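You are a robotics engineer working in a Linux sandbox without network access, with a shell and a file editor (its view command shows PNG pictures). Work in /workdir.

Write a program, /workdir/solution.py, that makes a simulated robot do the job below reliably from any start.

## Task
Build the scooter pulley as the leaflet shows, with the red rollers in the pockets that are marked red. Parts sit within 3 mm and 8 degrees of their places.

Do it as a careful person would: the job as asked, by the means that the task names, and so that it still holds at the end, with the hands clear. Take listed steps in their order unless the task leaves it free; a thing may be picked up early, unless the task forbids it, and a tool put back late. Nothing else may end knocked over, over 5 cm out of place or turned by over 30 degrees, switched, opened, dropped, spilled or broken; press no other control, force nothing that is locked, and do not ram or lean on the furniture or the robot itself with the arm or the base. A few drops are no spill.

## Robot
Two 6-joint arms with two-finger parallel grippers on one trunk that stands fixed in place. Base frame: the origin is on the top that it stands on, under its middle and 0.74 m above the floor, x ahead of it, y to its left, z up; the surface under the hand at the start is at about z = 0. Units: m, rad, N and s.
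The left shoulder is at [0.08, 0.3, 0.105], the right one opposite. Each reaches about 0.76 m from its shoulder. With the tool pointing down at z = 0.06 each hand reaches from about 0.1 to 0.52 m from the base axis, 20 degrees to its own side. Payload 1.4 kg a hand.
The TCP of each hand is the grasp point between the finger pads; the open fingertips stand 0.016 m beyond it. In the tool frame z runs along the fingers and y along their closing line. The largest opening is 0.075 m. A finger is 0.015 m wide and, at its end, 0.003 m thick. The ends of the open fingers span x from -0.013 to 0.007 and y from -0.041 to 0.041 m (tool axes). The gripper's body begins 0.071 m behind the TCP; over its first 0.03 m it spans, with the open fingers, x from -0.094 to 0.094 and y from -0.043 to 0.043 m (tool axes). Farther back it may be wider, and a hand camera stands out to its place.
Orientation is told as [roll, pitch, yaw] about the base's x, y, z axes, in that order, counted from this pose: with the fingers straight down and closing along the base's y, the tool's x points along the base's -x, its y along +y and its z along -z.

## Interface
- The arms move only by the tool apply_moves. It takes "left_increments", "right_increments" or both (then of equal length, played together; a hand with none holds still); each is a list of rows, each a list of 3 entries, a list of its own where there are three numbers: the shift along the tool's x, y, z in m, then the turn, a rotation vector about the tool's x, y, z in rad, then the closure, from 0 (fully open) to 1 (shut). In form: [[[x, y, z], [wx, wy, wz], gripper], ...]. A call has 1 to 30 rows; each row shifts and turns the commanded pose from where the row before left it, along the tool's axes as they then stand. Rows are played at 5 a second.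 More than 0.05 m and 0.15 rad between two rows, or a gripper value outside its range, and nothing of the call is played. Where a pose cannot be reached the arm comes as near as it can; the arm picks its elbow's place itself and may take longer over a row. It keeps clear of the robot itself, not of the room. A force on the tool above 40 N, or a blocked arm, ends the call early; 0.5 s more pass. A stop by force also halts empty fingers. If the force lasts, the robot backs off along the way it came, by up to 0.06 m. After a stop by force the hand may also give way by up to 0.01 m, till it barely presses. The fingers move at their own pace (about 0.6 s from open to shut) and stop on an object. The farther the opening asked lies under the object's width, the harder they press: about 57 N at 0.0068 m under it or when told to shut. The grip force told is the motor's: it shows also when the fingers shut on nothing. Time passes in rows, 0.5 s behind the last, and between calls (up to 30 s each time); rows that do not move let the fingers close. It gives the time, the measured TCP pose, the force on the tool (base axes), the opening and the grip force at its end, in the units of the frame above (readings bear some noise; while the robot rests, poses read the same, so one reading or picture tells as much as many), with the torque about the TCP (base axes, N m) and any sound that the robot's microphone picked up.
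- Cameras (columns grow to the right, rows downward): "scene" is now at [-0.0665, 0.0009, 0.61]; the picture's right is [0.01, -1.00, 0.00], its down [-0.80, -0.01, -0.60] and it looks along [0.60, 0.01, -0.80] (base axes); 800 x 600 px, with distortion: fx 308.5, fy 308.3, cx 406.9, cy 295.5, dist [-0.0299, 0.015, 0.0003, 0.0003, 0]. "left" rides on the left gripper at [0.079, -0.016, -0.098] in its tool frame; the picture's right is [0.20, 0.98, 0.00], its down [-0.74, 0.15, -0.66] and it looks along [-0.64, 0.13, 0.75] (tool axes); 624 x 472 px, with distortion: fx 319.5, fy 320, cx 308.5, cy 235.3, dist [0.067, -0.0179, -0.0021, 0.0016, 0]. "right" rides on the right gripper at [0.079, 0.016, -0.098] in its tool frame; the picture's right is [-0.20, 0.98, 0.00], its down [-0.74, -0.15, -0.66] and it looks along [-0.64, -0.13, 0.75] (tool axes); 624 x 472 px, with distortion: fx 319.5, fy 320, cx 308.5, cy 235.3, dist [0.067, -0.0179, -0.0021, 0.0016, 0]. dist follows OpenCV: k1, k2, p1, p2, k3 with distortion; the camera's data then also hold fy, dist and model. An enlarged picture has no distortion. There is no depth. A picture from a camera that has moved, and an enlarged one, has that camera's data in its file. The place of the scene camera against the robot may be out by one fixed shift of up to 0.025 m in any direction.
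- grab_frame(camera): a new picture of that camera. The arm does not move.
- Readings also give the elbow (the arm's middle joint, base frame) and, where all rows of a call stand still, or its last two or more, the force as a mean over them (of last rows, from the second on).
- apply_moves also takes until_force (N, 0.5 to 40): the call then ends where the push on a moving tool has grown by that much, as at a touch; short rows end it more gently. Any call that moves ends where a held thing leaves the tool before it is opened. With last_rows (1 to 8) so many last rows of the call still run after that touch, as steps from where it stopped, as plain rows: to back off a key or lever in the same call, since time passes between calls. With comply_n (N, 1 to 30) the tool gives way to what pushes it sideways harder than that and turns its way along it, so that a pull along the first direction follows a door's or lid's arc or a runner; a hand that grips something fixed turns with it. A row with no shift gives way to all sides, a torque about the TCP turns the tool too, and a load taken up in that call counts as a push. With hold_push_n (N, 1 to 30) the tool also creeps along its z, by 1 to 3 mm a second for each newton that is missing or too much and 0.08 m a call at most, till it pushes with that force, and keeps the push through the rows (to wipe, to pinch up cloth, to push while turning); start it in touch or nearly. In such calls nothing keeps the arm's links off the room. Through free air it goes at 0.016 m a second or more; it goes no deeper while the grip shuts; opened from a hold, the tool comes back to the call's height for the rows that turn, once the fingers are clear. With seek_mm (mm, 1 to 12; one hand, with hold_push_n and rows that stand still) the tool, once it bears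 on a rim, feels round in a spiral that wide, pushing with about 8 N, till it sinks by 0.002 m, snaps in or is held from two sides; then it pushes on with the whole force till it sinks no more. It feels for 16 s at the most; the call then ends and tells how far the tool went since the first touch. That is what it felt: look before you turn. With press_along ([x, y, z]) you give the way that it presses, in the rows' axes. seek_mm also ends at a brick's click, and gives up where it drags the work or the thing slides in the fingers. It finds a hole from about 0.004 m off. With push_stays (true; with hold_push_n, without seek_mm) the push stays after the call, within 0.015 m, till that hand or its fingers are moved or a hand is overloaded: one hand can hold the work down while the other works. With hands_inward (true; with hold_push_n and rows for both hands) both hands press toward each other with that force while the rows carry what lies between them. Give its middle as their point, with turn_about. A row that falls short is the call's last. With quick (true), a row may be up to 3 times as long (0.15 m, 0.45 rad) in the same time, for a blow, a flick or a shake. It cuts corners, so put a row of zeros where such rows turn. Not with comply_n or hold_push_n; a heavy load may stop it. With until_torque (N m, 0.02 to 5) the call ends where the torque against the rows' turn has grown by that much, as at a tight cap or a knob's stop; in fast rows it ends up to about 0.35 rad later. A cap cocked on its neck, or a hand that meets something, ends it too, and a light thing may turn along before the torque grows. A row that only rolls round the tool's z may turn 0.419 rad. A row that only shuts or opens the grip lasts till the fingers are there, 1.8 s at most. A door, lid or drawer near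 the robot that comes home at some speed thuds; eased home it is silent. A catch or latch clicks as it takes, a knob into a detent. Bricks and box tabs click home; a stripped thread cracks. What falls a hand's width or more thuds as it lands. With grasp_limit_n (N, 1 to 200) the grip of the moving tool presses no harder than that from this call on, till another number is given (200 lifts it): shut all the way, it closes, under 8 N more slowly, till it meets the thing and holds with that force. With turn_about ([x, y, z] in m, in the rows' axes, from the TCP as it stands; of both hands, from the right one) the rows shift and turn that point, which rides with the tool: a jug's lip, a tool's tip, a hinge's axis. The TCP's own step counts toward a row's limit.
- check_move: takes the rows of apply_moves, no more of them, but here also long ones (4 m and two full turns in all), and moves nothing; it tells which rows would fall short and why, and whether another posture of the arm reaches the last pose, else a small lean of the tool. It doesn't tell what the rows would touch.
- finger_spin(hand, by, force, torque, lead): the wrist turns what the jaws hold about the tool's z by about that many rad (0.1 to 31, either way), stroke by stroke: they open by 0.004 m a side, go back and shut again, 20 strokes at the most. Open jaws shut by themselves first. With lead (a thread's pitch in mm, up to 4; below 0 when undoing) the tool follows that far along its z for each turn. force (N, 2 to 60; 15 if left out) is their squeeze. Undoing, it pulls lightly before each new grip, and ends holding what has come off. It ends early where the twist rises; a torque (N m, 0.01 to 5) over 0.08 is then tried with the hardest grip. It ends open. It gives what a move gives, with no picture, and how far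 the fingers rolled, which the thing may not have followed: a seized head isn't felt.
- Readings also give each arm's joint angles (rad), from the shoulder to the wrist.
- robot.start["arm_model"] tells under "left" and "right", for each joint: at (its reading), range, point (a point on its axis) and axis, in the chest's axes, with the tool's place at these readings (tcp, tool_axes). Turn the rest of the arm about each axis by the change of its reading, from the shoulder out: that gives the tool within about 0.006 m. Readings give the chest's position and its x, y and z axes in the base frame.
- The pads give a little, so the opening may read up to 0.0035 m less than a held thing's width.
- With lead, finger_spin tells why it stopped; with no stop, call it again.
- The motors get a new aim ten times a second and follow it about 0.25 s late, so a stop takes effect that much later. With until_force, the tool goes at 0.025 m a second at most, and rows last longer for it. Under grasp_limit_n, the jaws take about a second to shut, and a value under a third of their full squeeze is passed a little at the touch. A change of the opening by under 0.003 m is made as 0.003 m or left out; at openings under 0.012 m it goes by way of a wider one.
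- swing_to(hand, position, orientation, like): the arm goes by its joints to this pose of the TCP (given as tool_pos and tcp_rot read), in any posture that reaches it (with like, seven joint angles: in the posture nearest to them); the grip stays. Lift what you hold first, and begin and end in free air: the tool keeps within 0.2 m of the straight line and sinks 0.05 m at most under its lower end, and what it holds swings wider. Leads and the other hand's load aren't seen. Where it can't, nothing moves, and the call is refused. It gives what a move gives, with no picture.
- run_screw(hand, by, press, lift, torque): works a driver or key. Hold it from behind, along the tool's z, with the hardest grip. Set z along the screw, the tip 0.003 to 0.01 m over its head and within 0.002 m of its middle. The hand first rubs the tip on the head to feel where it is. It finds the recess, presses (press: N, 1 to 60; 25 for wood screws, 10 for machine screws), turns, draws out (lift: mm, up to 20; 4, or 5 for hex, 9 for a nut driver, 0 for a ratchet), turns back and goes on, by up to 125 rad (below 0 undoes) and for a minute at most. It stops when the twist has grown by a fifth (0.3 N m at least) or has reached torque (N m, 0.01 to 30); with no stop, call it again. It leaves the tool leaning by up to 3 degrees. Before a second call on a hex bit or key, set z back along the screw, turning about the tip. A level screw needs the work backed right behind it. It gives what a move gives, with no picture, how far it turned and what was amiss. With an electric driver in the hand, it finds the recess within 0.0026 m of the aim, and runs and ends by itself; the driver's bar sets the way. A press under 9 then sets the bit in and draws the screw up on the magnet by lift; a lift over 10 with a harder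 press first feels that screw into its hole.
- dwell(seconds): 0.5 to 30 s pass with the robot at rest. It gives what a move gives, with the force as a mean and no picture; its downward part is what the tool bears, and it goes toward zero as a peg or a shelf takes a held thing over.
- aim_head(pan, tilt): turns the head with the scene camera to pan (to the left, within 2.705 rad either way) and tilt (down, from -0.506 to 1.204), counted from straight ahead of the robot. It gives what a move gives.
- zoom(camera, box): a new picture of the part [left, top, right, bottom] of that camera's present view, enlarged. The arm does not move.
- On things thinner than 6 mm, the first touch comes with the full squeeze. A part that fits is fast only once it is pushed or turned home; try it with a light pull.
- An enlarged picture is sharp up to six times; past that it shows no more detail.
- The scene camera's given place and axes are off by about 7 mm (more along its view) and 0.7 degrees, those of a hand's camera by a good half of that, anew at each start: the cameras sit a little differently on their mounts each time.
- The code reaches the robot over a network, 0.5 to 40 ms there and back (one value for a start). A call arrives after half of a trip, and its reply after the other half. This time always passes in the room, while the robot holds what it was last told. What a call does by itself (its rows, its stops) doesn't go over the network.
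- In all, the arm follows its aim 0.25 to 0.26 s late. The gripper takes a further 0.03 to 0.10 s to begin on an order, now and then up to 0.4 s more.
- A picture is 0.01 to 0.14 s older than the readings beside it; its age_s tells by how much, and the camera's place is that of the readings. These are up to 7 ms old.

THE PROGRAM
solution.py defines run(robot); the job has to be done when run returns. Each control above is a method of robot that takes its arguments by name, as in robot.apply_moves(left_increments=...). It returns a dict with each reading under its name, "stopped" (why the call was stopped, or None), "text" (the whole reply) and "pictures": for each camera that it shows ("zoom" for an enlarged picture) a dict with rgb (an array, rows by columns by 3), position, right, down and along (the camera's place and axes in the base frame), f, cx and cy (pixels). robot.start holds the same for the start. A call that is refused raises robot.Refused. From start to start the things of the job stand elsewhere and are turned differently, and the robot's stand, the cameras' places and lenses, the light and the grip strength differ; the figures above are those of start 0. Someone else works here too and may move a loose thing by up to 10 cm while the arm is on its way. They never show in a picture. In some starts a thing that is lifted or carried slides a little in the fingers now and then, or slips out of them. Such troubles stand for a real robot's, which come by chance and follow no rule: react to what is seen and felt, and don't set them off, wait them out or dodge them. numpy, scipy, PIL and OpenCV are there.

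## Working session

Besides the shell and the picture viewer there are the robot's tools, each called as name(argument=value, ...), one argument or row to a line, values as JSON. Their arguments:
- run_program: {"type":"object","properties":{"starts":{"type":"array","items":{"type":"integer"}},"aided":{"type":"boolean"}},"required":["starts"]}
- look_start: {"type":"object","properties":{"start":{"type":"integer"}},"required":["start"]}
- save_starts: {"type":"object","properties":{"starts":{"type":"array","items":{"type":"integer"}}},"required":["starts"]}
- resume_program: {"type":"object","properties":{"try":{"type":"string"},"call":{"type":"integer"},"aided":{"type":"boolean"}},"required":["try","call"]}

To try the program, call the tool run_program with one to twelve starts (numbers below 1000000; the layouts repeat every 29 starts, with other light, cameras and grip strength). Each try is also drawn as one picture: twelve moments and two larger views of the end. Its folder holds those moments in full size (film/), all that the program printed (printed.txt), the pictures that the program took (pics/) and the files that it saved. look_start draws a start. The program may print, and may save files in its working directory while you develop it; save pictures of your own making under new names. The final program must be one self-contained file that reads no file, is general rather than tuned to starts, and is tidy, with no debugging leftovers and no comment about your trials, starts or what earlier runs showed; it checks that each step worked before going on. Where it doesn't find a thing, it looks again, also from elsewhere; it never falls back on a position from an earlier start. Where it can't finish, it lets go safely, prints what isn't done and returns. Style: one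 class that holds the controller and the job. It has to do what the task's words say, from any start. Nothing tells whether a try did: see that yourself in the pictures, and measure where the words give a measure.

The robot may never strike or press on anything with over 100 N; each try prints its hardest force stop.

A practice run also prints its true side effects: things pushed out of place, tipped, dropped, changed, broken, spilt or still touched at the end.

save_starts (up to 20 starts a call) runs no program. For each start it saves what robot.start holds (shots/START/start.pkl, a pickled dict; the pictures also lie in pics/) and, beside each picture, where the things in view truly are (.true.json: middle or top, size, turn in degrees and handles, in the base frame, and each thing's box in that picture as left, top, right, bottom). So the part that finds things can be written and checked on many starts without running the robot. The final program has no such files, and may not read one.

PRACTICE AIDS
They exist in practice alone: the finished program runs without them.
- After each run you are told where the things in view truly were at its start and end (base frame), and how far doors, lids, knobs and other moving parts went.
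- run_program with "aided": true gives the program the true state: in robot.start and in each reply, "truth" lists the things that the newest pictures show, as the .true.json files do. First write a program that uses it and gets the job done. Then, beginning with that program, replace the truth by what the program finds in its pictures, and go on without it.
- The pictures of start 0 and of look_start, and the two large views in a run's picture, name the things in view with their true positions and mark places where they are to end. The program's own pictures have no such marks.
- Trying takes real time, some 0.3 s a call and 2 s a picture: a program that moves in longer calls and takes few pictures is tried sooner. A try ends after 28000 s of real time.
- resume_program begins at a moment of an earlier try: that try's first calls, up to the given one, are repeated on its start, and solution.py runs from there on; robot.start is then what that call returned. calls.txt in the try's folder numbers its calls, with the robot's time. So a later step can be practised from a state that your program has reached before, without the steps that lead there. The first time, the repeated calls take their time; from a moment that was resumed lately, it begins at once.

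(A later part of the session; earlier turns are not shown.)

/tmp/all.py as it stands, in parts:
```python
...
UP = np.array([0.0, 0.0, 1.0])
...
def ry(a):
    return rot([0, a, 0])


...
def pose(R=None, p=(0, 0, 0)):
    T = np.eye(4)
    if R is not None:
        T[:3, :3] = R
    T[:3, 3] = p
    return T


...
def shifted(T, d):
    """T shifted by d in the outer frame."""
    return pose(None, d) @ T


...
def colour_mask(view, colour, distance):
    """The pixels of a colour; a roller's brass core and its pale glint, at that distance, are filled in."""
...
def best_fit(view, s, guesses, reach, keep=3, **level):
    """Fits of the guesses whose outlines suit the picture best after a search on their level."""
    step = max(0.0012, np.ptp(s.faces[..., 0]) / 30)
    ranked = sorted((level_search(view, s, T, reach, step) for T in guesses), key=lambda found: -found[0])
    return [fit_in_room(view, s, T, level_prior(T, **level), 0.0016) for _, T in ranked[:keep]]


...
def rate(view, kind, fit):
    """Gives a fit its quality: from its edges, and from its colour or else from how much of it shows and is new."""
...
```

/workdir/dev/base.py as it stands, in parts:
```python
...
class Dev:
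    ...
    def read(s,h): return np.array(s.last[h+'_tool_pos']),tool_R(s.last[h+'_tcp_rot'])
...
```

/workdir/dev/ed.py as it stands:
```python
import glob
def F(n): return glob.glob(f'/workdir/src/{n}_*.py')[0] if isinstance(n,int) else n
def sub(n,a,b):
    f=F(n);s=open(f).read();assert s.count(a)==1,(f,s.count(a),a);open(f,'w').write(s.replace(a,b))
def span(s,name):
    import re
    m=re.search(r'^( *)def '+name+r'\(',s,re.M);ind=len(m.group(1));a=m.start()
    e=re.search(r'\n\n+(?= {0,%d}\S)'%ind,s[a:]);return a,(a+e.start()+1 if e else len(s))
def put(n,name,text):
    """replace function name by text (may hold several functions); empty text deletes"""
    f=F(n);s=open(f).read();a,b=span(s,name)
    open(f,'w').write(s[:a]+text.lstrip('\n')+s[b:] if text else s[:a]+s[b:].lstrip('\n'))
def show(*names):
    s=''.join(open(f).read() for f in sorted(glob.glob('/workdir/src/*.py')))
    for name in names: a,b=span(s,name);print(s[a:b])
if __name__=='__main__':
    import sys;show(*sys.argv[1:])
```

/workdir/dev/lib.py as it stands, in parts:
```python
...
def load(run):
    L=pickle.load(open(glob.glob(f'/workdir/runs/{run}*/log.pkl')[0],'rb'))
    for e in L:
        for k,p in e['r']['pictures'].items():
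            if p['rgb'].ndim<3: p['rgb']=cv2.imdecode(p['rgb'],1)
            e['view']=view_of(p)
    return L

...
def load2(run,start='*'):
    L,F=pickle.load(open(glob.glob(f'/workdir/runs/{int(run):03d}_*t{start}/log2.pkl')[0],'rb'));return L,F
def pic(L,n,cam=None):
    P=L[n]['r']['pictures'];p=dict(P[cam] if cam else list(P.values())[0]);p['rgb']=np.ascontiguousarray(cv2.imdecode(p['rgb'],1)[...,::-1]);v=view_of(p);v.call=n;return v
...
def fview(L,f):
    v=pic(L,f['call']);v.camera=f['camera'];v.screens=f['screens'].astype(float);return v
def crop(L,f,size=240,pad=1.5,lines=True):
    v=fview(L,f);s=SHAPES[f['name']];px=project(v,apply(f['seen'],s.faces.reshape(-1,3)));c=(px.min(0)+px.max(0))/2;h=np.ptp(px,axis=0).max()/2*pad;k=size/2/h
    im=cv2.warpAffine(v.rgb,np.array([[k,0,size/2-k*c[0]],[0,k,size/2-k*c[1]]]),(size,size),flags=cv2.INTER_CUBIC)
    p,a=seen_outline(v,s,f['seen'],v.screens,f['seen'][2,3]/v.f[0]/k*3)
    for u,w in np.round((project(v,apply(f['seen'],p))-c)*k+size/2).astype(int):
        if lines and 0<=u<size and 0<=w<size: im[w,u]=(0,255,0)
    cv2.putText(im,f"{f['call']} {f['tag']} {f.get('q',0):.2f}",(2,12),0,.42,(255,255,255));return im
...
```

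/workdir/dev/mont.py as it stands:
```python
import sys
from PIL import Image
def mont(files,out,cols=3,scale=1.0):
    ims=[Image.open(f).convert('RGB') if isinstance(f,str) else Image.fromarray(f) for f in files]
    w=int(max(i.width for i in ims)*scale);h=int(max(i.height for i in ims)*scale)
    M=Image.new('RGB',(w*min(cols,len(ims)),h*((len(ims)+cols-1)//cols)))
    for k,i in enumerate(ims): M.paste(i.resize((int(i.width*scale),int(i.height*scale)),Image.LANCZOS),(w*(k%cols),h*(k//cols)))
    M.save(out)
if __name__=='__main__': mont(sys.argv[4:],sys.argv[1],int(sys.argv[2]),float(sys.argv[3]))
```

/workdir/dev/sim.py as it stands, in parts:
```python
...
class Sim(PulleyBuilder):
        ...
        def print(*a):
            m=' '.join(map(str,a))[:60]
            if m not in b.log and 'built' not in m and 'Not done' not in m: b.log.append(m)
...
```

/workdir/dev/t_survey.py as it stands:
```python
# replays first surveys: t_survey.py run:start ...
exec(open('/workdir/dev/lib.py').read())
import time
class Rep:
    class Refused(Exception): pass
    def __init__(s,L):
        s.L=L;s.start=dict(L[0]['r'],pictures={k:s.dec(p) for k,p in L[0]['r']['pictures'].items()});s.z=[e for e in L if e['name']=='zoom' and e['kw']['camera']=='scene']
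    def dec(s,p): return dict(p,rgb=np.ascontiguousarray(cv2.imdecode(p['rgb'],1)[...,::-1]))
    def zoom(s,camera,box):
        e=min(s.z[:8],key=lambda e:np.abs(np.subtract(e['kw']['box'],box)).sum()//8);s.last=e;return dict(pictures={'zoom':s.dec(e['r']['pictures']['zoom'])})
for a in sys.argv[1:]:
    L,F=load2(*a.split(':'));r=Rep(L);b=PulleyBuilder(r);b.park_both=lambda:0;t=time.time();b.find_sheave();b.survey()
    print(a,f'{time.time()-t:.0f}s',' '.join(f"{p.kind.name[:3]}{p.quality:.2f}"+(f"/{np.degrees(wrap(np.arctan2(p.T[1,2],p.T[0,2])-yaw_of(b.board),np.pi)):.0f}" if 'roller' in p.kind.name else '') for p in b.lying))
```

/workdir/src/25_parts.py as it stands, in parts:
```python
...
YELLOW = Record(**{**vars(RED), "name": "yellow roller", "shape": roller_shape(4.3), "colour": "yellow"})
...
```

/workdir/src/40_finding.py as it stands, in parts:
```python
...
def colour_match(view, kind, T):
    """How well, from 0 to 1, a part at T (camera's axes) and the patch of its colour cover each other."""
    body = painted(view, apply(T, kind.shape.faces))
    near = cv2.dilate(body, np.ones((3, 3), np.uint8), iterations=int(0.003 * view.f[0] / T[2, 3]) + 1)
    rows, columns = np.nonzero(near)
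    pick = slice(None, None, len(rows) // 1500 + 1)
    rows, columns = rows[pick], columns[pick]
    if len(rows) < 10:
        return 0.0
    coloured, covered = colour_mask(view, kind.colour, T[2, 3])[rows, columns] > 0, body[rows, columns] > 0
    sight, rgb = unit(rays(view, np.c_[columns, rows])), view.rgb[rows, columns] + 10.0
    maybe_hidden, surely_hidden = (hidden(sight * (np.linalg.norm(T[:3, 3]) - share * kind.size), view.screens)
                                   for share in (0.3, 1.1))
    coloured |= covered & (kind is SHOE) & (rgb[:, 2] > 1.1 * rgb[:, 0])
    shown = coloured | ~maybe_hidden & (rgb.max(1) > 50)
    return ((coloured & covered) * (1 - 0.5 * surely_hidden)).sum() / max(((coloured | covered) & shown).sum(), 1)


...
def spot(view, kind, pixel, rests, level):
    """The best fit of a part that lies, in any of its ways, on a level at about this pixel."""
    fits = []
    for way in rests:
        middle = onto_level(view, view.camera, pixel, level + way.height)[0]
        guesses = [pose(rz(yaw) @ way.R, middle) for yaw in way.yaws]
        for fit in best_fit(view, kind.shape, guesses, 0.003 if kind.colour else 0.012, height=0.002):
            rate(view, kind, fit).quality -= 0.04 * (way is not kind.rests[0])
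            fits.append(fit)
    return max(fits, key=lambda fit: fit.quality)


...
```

View /tmp/m.png

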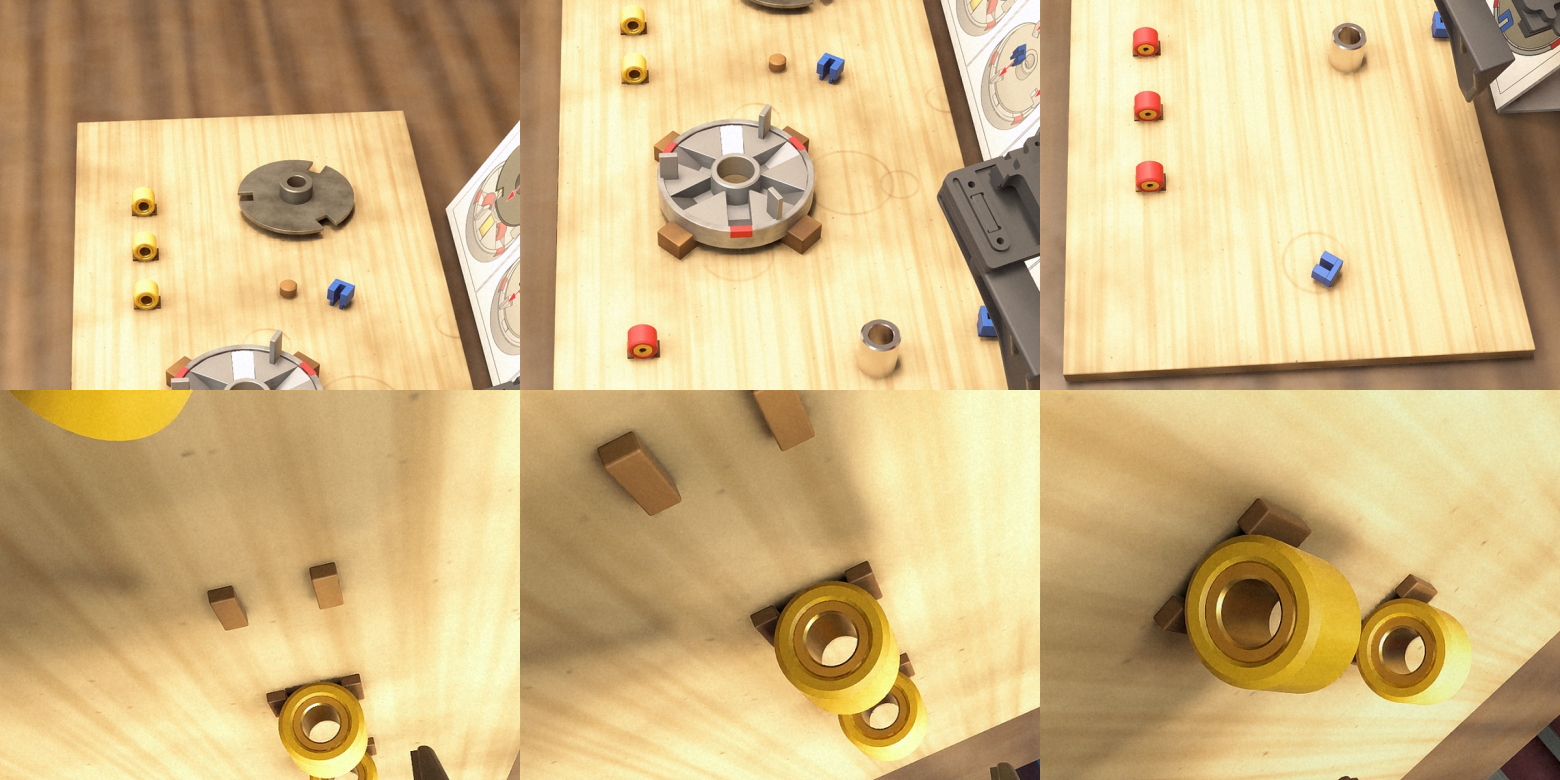

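```bash
cd /workdir; cat > /tmp/a.py <<'E'
exec(open('/workdir/dev/lib.py').read())
ims=[]
L,F=load2(26,1)
for n,box,d in ((8,(170,270,290,490),.9),(70,None,.08),(74,None,.06)):
    v=pic(L,n);m=colour_mask(v,'yellow',d);im=v.rgb.copy();im2=im.copy();im2[m>0]=(0,0,255)
    r,g,b=np.moveaxis(v.rgb.astype(int),-1,0)
    im3=im.copy();im3[(g>=243)]=(255,0,0)
    for x in (im,im2,im3):
        if box: x=x[box[1]:box[3],box[0]-80:box[2]+80]
        ims.append(cv2.resize(x,(520,390),interpolation=cv2.INTER_NEAREST if box else cv2.INTER_AREA))
v=pic(L,8)
print(v.rgb[284:336:2,222].tolist())
print(v.rgb[296,200:246:2].tolist())
mont(ims,'/tmp/m.png',3)
E
python /tmp/a.py; python dev/t_survey.py 26:27 24:22 24:25 23:19
```

```text
[[252, 218, 155], [248, 221, 154], [253, 240, 161], [251, 247, 160], [253, 252, 162], [250, 248, 161], [249, 247, 162], [251, 249, 164], [251, 249, 164], [252, 252, 166], [255, 251, 163], [229, 199, 87], [212, 150, 41], [199, 134, 44], [113, 63, 10], [62, 30, 9], [66, 32, 7], [63, 33, 9], [72, 37, 9], [82, 47, 15], [100, 71, 27], [233, 196, 115], [211, 163, 61], [220, 178, 70], [166, 125, 45], [137, 99, 54]]
[[255, 234, 176], [248, 227, 164], [245, 228, 140], [251, 244, 154], [252, 251, 169], [252, 252, 180], [247, 248, 178], [251, 252, 182], [255, 254, 187], [251, 251, 177], [255, 253, 178], [249, 247, 162], [253, 250, 157], [247, 242, 140], [252, 240, 128], [253, 229, 107], [251, 212, 83], [241, 190, 62], [239, 194, 103], [252, 218, 154], [246, 212, 148], [248, 210, 145], [247, 208, 141]]
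26:27 10s ram0.75 red0.84/0 red0.83/0 red0.82/-0 yel0.86/-0 yel0.85/-0 yel0.85/-0 gui0.72 gui0.58 gui0.57 bos0.67
24:22 8s ram0.70 red0.80/-0 red0.77/0 red0.77/-0 yel0.70/-0 yel0.64/1 yel0.59/0 gui0.67 gui0.66 gui0.65 bos0.63
24:25 15s ram0.68 red0.85/1 red0.83/1 red0.83/0 yel0.53/1 yel0.45/1 yel0.45/1 gui0.75 gui0.75 gui0.67 bos0.69
23:19 12s red0.78/0 red0.72/1 red0.68/0 yel0.57/-0 gui0.70 gui0.59 gui0.51 bos0.65
```

View /tmp/m.png

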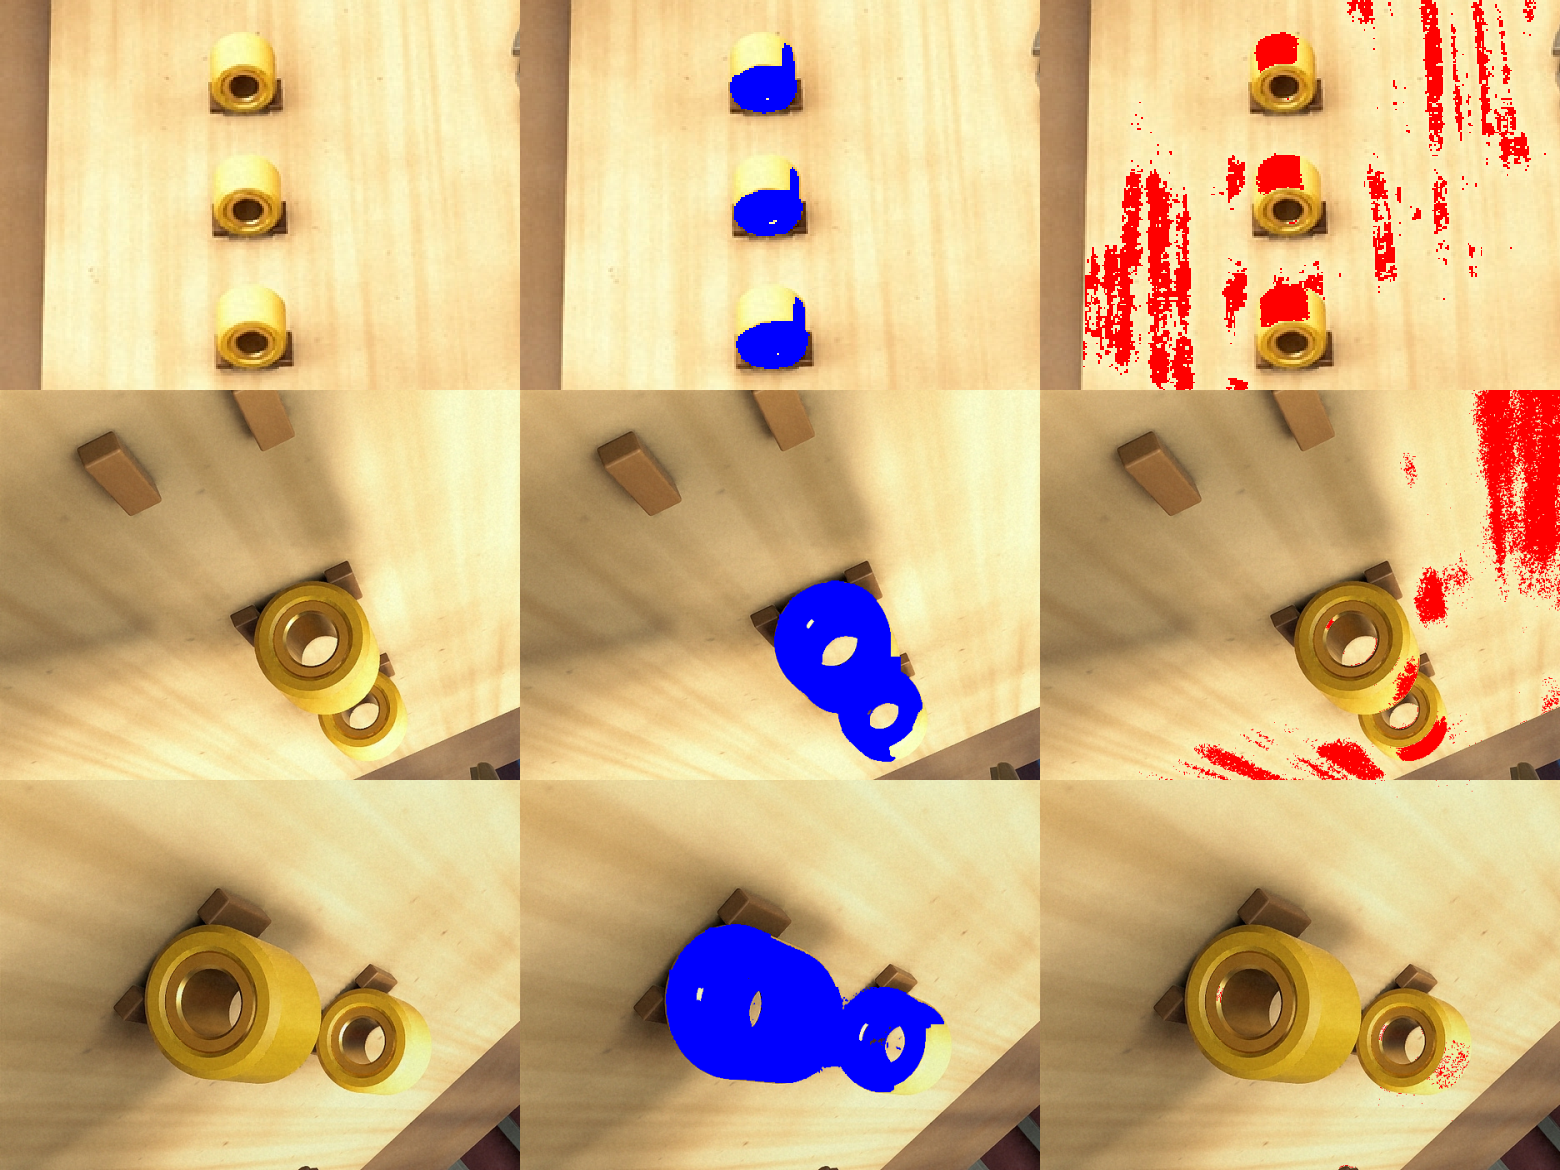

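```bash
cd /workdir; ls runs/*/log2.pkl | wc -l; cat > /tmp/a.py <<'E'
exec(open('/workdir/dev/lib.py').read())
# use the start pictures with truth boxes: wood yellowness round each yellow roller and the roller's top
import re
for f in sorted(glob.glob('/workdir/runs/0[12][3489026]*/log2.pkl')):
    if int(f.split('/')[3][:3])<18: continue
    L,F=pickle.load(open(f,'rb'));out=[]
    zs=[n for n,e in enumerate(L[:16]) if e['name']=='zoom' and e['kw']['camera']=='scene'][-3:]
    hs=sorted({x['call'] for x in F if x['name']=='yellow roller' and x['tag']=='rate'})[:1]
    for n in zs[:1]+hs:
        v=pic(L,n);d=.8 if n in zs else .15
        m=colour_mask(v,'yellow',d);k=int(.012*v.f[0]/d)
        nn,lab,st,c=cv2.connectedComponentsWithStats(m);big=np.isin(lab,[i for i in range(1,nn) if st[i,4]*(d/v.f[0]/.011)**2>.5]).astype(np.uint8)
        dist=cv2.distanceTransform(1-big,cv2.DIST_L2,3)
        r,g,b=np.moveaxis(cv2.GaussianBlur(v.rgb.astype(np.float32),(0,0),.7),-1,0);y=2*g-r-b
        ring=(dist>1.2*k)&(dist<2.5*k);near=(dist>0)&(dist<.7*k)&(g>230)
        if ring.any(): out.append(f"{'S' if n in zs else 'H'} wood {np.percentile(y[ring],50):.0f} {np.percentile(y[ring],99):.0f} g{np.median(g[ring]):.0f} glint>55 {(y[near]>55).sum()/big.sum():.2f} >65 {(y[near]>65).sum()/big.sum():.2f}")
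    print(f.split('/')[3],' | '.join(out))
E
python /tmp/a.py
```

```text
67
018_start16 S wood 11 14 g169 glint>55 0.00 >65 0.00 | H wood 13 18 g133 glint>55 0.00 >65 0.00
018_start3 S wood 13 15 g160 glint>55 0.00 >65 0.00 | H wood 10 18 g123 glint>55 0.00 >65 0.00
018_start4 S wood 19 23 g168 glint>55 0.00 >65 0.00 | H wood 18 24 g148 glint>55 0.00 >65 0.00
018_start5 S wood 15 20 g181 glint>55 0.00 >65 0.00 | H wood 12 17 g140 glint>55 0.00 >65 0.00
018_start6 S wood 14 20 g165 glint>55 0.00 >65 0.00 | H wood 12 16 g130 glint>55 0.00 >65 0.00
018_start9 S wood 51 72 g234 glint>55 0.32 >65 0.13 | H wood 11 16 g138 glint>55 0.00 >65 0.00
019_start10 S wood 17 29 g191 glint>55 0.01 >65 0.01 | H wood 17 22 g160 glint>55 0.00 >65 0.00
019_start11 S wood 17 21 g147 glint>55 0.00 >65 0.00 | H wood 20 28 g143 glint>55 0.00 >65 0.00
019_start12 S wood 17 27 g191 glint>55 0.03 >65 0.03 | H wood 12 20 g161 glint>55 0.00 >65 0.00
019_start13 S wood 22 26 g179 glint>55 0.00 >65 0.00 | H wood 13 22 g127 glint>55 0.00 >65 0.00
019_start14 S wood 7 10 g166 glint>55 0.00 >65 0.00 | H wood 12 17 g137 glint>55 0.00 >65 0.00
019_start15 S wood 14 18 g170 glint>55 0.00 >65 0.00 | H wood 9 15 g127 glint>55 0.00 >65 0.00
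019_start17 S wood 13 16 g157 glint>55 0.00 >65 0.00 | H wood 5 12 g136 glint>55 0.00 >65 0.00
019_start18 S wood 20 24 g172 glint>55 0.00 >65 0.00 | H wood 21 26 g157 glint>55 0.00 >65 0.00
019_start5 S wood 15 20 g181 glint>55 0.00 >65 0.00 | H wood 12 17 g137 glint>55 0.00 >65 0.00
019_start6 S wood 15 20 g166 glint>55 0.00 >65 0.00 | H wood 12 17 g138 glint>55 0.00 >65 0.00
019_start7 S wood 24 27 g189 glint>55 0.00 >65 0.00 | H wood 16 24 g136 glint>55 0.00 >65 0.00
019_start8 S wood 12 15 g150 glint>55 0.00 >65 0.00 | H wood 9 13 g124 glint>55 0.00 >65 0.00
020_start0 S wood 17 20 g163 glint>55 0.00 >65 0.00
020_start16 S wood 11 14 g169 glint>55 0.00 >65 0.00
020_start19 S wood 31 40 g187 glint>55 0.00 >65 0.00
020_start2 S wood 20 24 g147 glint>55 0.00 >65 0.00
020_start4 S wood 19 23 g169 glint>55 0.00 >65 0.00
020_start7 S wood 24 27 g189 glint>55 0.00 >65 0.00
022_start11 S wood 17 21 g147 glint>55 0.00 >65 0.00 | H wood 20 27 g131 glint>55 0.00 >65 0.00
022_start13 S wood 22 26 g179 glint>55 0.00 >65 0.00 | H wood 14 21 g128 glint>55 0.00 >65 0.00
022_start15 S wood 14 18 g170 glint>55 0.00 >65 0.00 | H wood 11 16 g143 glint>55 0.00 >65 0.00
022_start16 S wood 11 14 g169 glint>55 0.00 >65 0.00
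022_start19 S wood 30 40 g187 glint>55 0.00 >65 0.00 | H wood 21 70 g210 glint>55 0.18 >65 0.04
022_start2 S wood 20 24 g147 glint>55 0.00 >65 0.00 | H wood 12 20 g121 glint>55 0.00 >65 0.00
023_start13 S wood 22 26 g179 glint>55 0.00 >65 0.00 | H wood 12 20 g117 glint>55 0.00 >65 0.00
023_start19 S wood 31 40 g187 glint>55 0.00 >65 0.00 | H wood 20 64 g204 glint>55 0.02 >65 0.00
023_start3 S wood 13 15 g160 glint>55 0.00 >65 0.00 | H wood 10 17 g117 glint>55 0.00 >65 0.00
023_start9 S wood 51 72 g234 glint>55 0.33 >65 0.14 | H wood 12 15 g139 glint>55 0.00 >65 0.00
024_start20 S wood 13 17 g169 glint>55 0.00 >65 0.00 | H wood 15 20 g135 glint>55 0.00 >65 0.00
024_start21 S wood 22 26 g158 glint>55 0.00 >65 0.00
024_start22 S wood 21 32 g198 glint>55 0.06 >65 0.06 | H wood 11 14 g166 glint>55 0.00 >65 0.00
024_start23 S wood 23 25 g164 glint>55 0.00 >65 0.00 | H wood 18 26 g119 glint>55 0.00 >65 0.00
024_start24 S wood 21 28 g193 glint>55 0.00 >65 0.00 | H wood 12 16 g144 glint>55 0.00 >65 0.00
024_start25 S wood 19 31 g216 glint>55 0.28 >65 0.28
024_start26 S wood 22 26 g176 glint>55 0.00 >65 0.00 | H wood 21 31 g144 glint>55 0.00 >65 0.00
024_start27 S wood 15 18 g143 glint>55 0.00 >65 0.00
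024_start28 S wood 16 19 g164 glint>55 0.00 >65 0.00 | H wood 9 14 g129 glint>55 0.00 >65 0.00
026_start1 S wood 40 46 g235 glint>55 0.59 >65 0.47 | H wood 22 53 g175 glint>55 0.05 >65 0.05
026_start27 S wood 15 18 g143 glint>55 0.00 >65 0.00 | H wood 8 19 g96 glint>55 0.00 >65 0.00
```

```bash
cd /workdir; head -3 runs/023_start19/trace.txt | cut -c1-200; PYTHONPATH=dev python - <<'E'
from ed import *
sub(40,"""    shown = coloured | ~maybe_hidden & (rgb.max(1) > 50)
""","""    washed_out = (kind is YELLOW) & (rgb[:, 1] > 240)
    shown = coloured | ~maybe_hidden & ~washed_out & (rgb.max(1) > 50)
""")
sub(40,"0.003 if kind.colour else 0.012","0.004 if kind.colour else 0.012")
E
python dev/t_survey.py 26:1 24:22 24:25 23:9 23:19
```

```text
[11] survey red0.79 red0.72 red0.67 yel0.58 gui0.71 gui0.60 gui0.53 bos0.66
[33] sight bos0.66[89.8,-128.6,15.2]/1
[35] == picked boss left  cost 0.34 gap 22.8 at [-3.7,0.0,19.8] t 70.5
26:1 13s ram0.72 red0.81/1 red0.79/-0 red0.74/-0 yel0.67/0 yel0.63/-0 yel0.62/1 gui0.72 gui0.53 bos0.66
24:22 7s ram0.70 red0.79/-0 red0.76/0 red0.76/-0 yel0.74/-0 yel0.69/1 yel0.67/0 gui0.67 gui0.66 gui0.65 bos0.63
24:25 12s ram0.68 red0.85/1 red0.82/0 red0.81/1 yel0.74/1 yel0.72/1 yel0.68/1 gui0.75 gui0.75 gui0.66 bos0.69
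23:9 8s ram0.68 red0.77/-0 red0.73/1 red0.59/-1 yel0.80/0 yel0.80/1 gui0.66 gui0.62 gui0.60 bos0.65
23:19 14s red0.79/0 red0.72/1 red0.68/-0 yel0.57/-0 gui0.72 gui0.59 gui0.51 bos0.65
```

```bash
cd /workdir; cat > /tmp/a.py <<'E'
exec(open('/workdir/dev/lib.py').read())
import time
ims=[]
for st,cases in ((1,((70,[666,-15,25.8]),(74,[666,-15,25.8]),(78,[666,-15,25.8]))),(27,((63,[660.6,46.7,21.4]),(89,[716.3,47.1,21.1]),(116,[771.1,47.5,21.6])))):
  L,F=load2(26,st)
  for n,p in cases:
    f=[x for x in F if x['call']==n][0];v=fview(L,f);T0=pose(ry(np.pi/2),np.array(p)/1e3);t=time.time()
    fits=[rate(v,YELLOW,*best_fit(v,YELLOW.shape,[shifted(T0,h*UP)],.014,height=.003)) for h in (0,-.004,.004,.008)]
    print(st,n,*[f"{f.quality:.2f}{(f.T[:3,3]*1e3).round(1)}" for f in fits],round(time.time()-t,1))
    b=max(fits,key=lambda f:f.quality);ims.append(crop(L,dict(f,seen=b.seen,q=b.quality),400,1.8))
mont(ims,'/tmp/m.png',3)
E
python /tmp/a.py
```

```text
1 70 0.63[683.1 -12.5  30.2] 0.06[674.2 -12.1  23.9] 0.62[683.  -12.5  30.3] 0.64[682.8 -12.5  30.3] 0.1
1 74 0.74[683.8 -15.7  29. ] 0.06[678.8 -20.   20.9] 0.73[683.8 -15.7  29. ] 0.73[683.9 -15.8  29. ] 0.1
1 78 0.66[681.6 -14.6  27.8] 0.37[707.9 -19.1  15.3] 0.66[681.5 -14.6  27.8] 0.66[681.4 -14.6  27.8] 0.1
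27 63 0.62[658.8  45.4  25.3] 0.30[684.4  45.3  15.7] 0.63[658.7  45.4  25.3] 0.63[658.6  45.4  25.4] 0.1
27 89 0.59[715.2  48.   25.9] 0.56[715.9  48.   25.6] 0.61[715.2  48.   25.9] 0.63[715.1  48.   26. ] 0.1
27 116 0.85[770.9  50.4  26.5] 0.80[771.   50.5  26.4] 0.84[770.7  50.4  26.5] 0.84[770.6  50.3  26.6] 0.1
```

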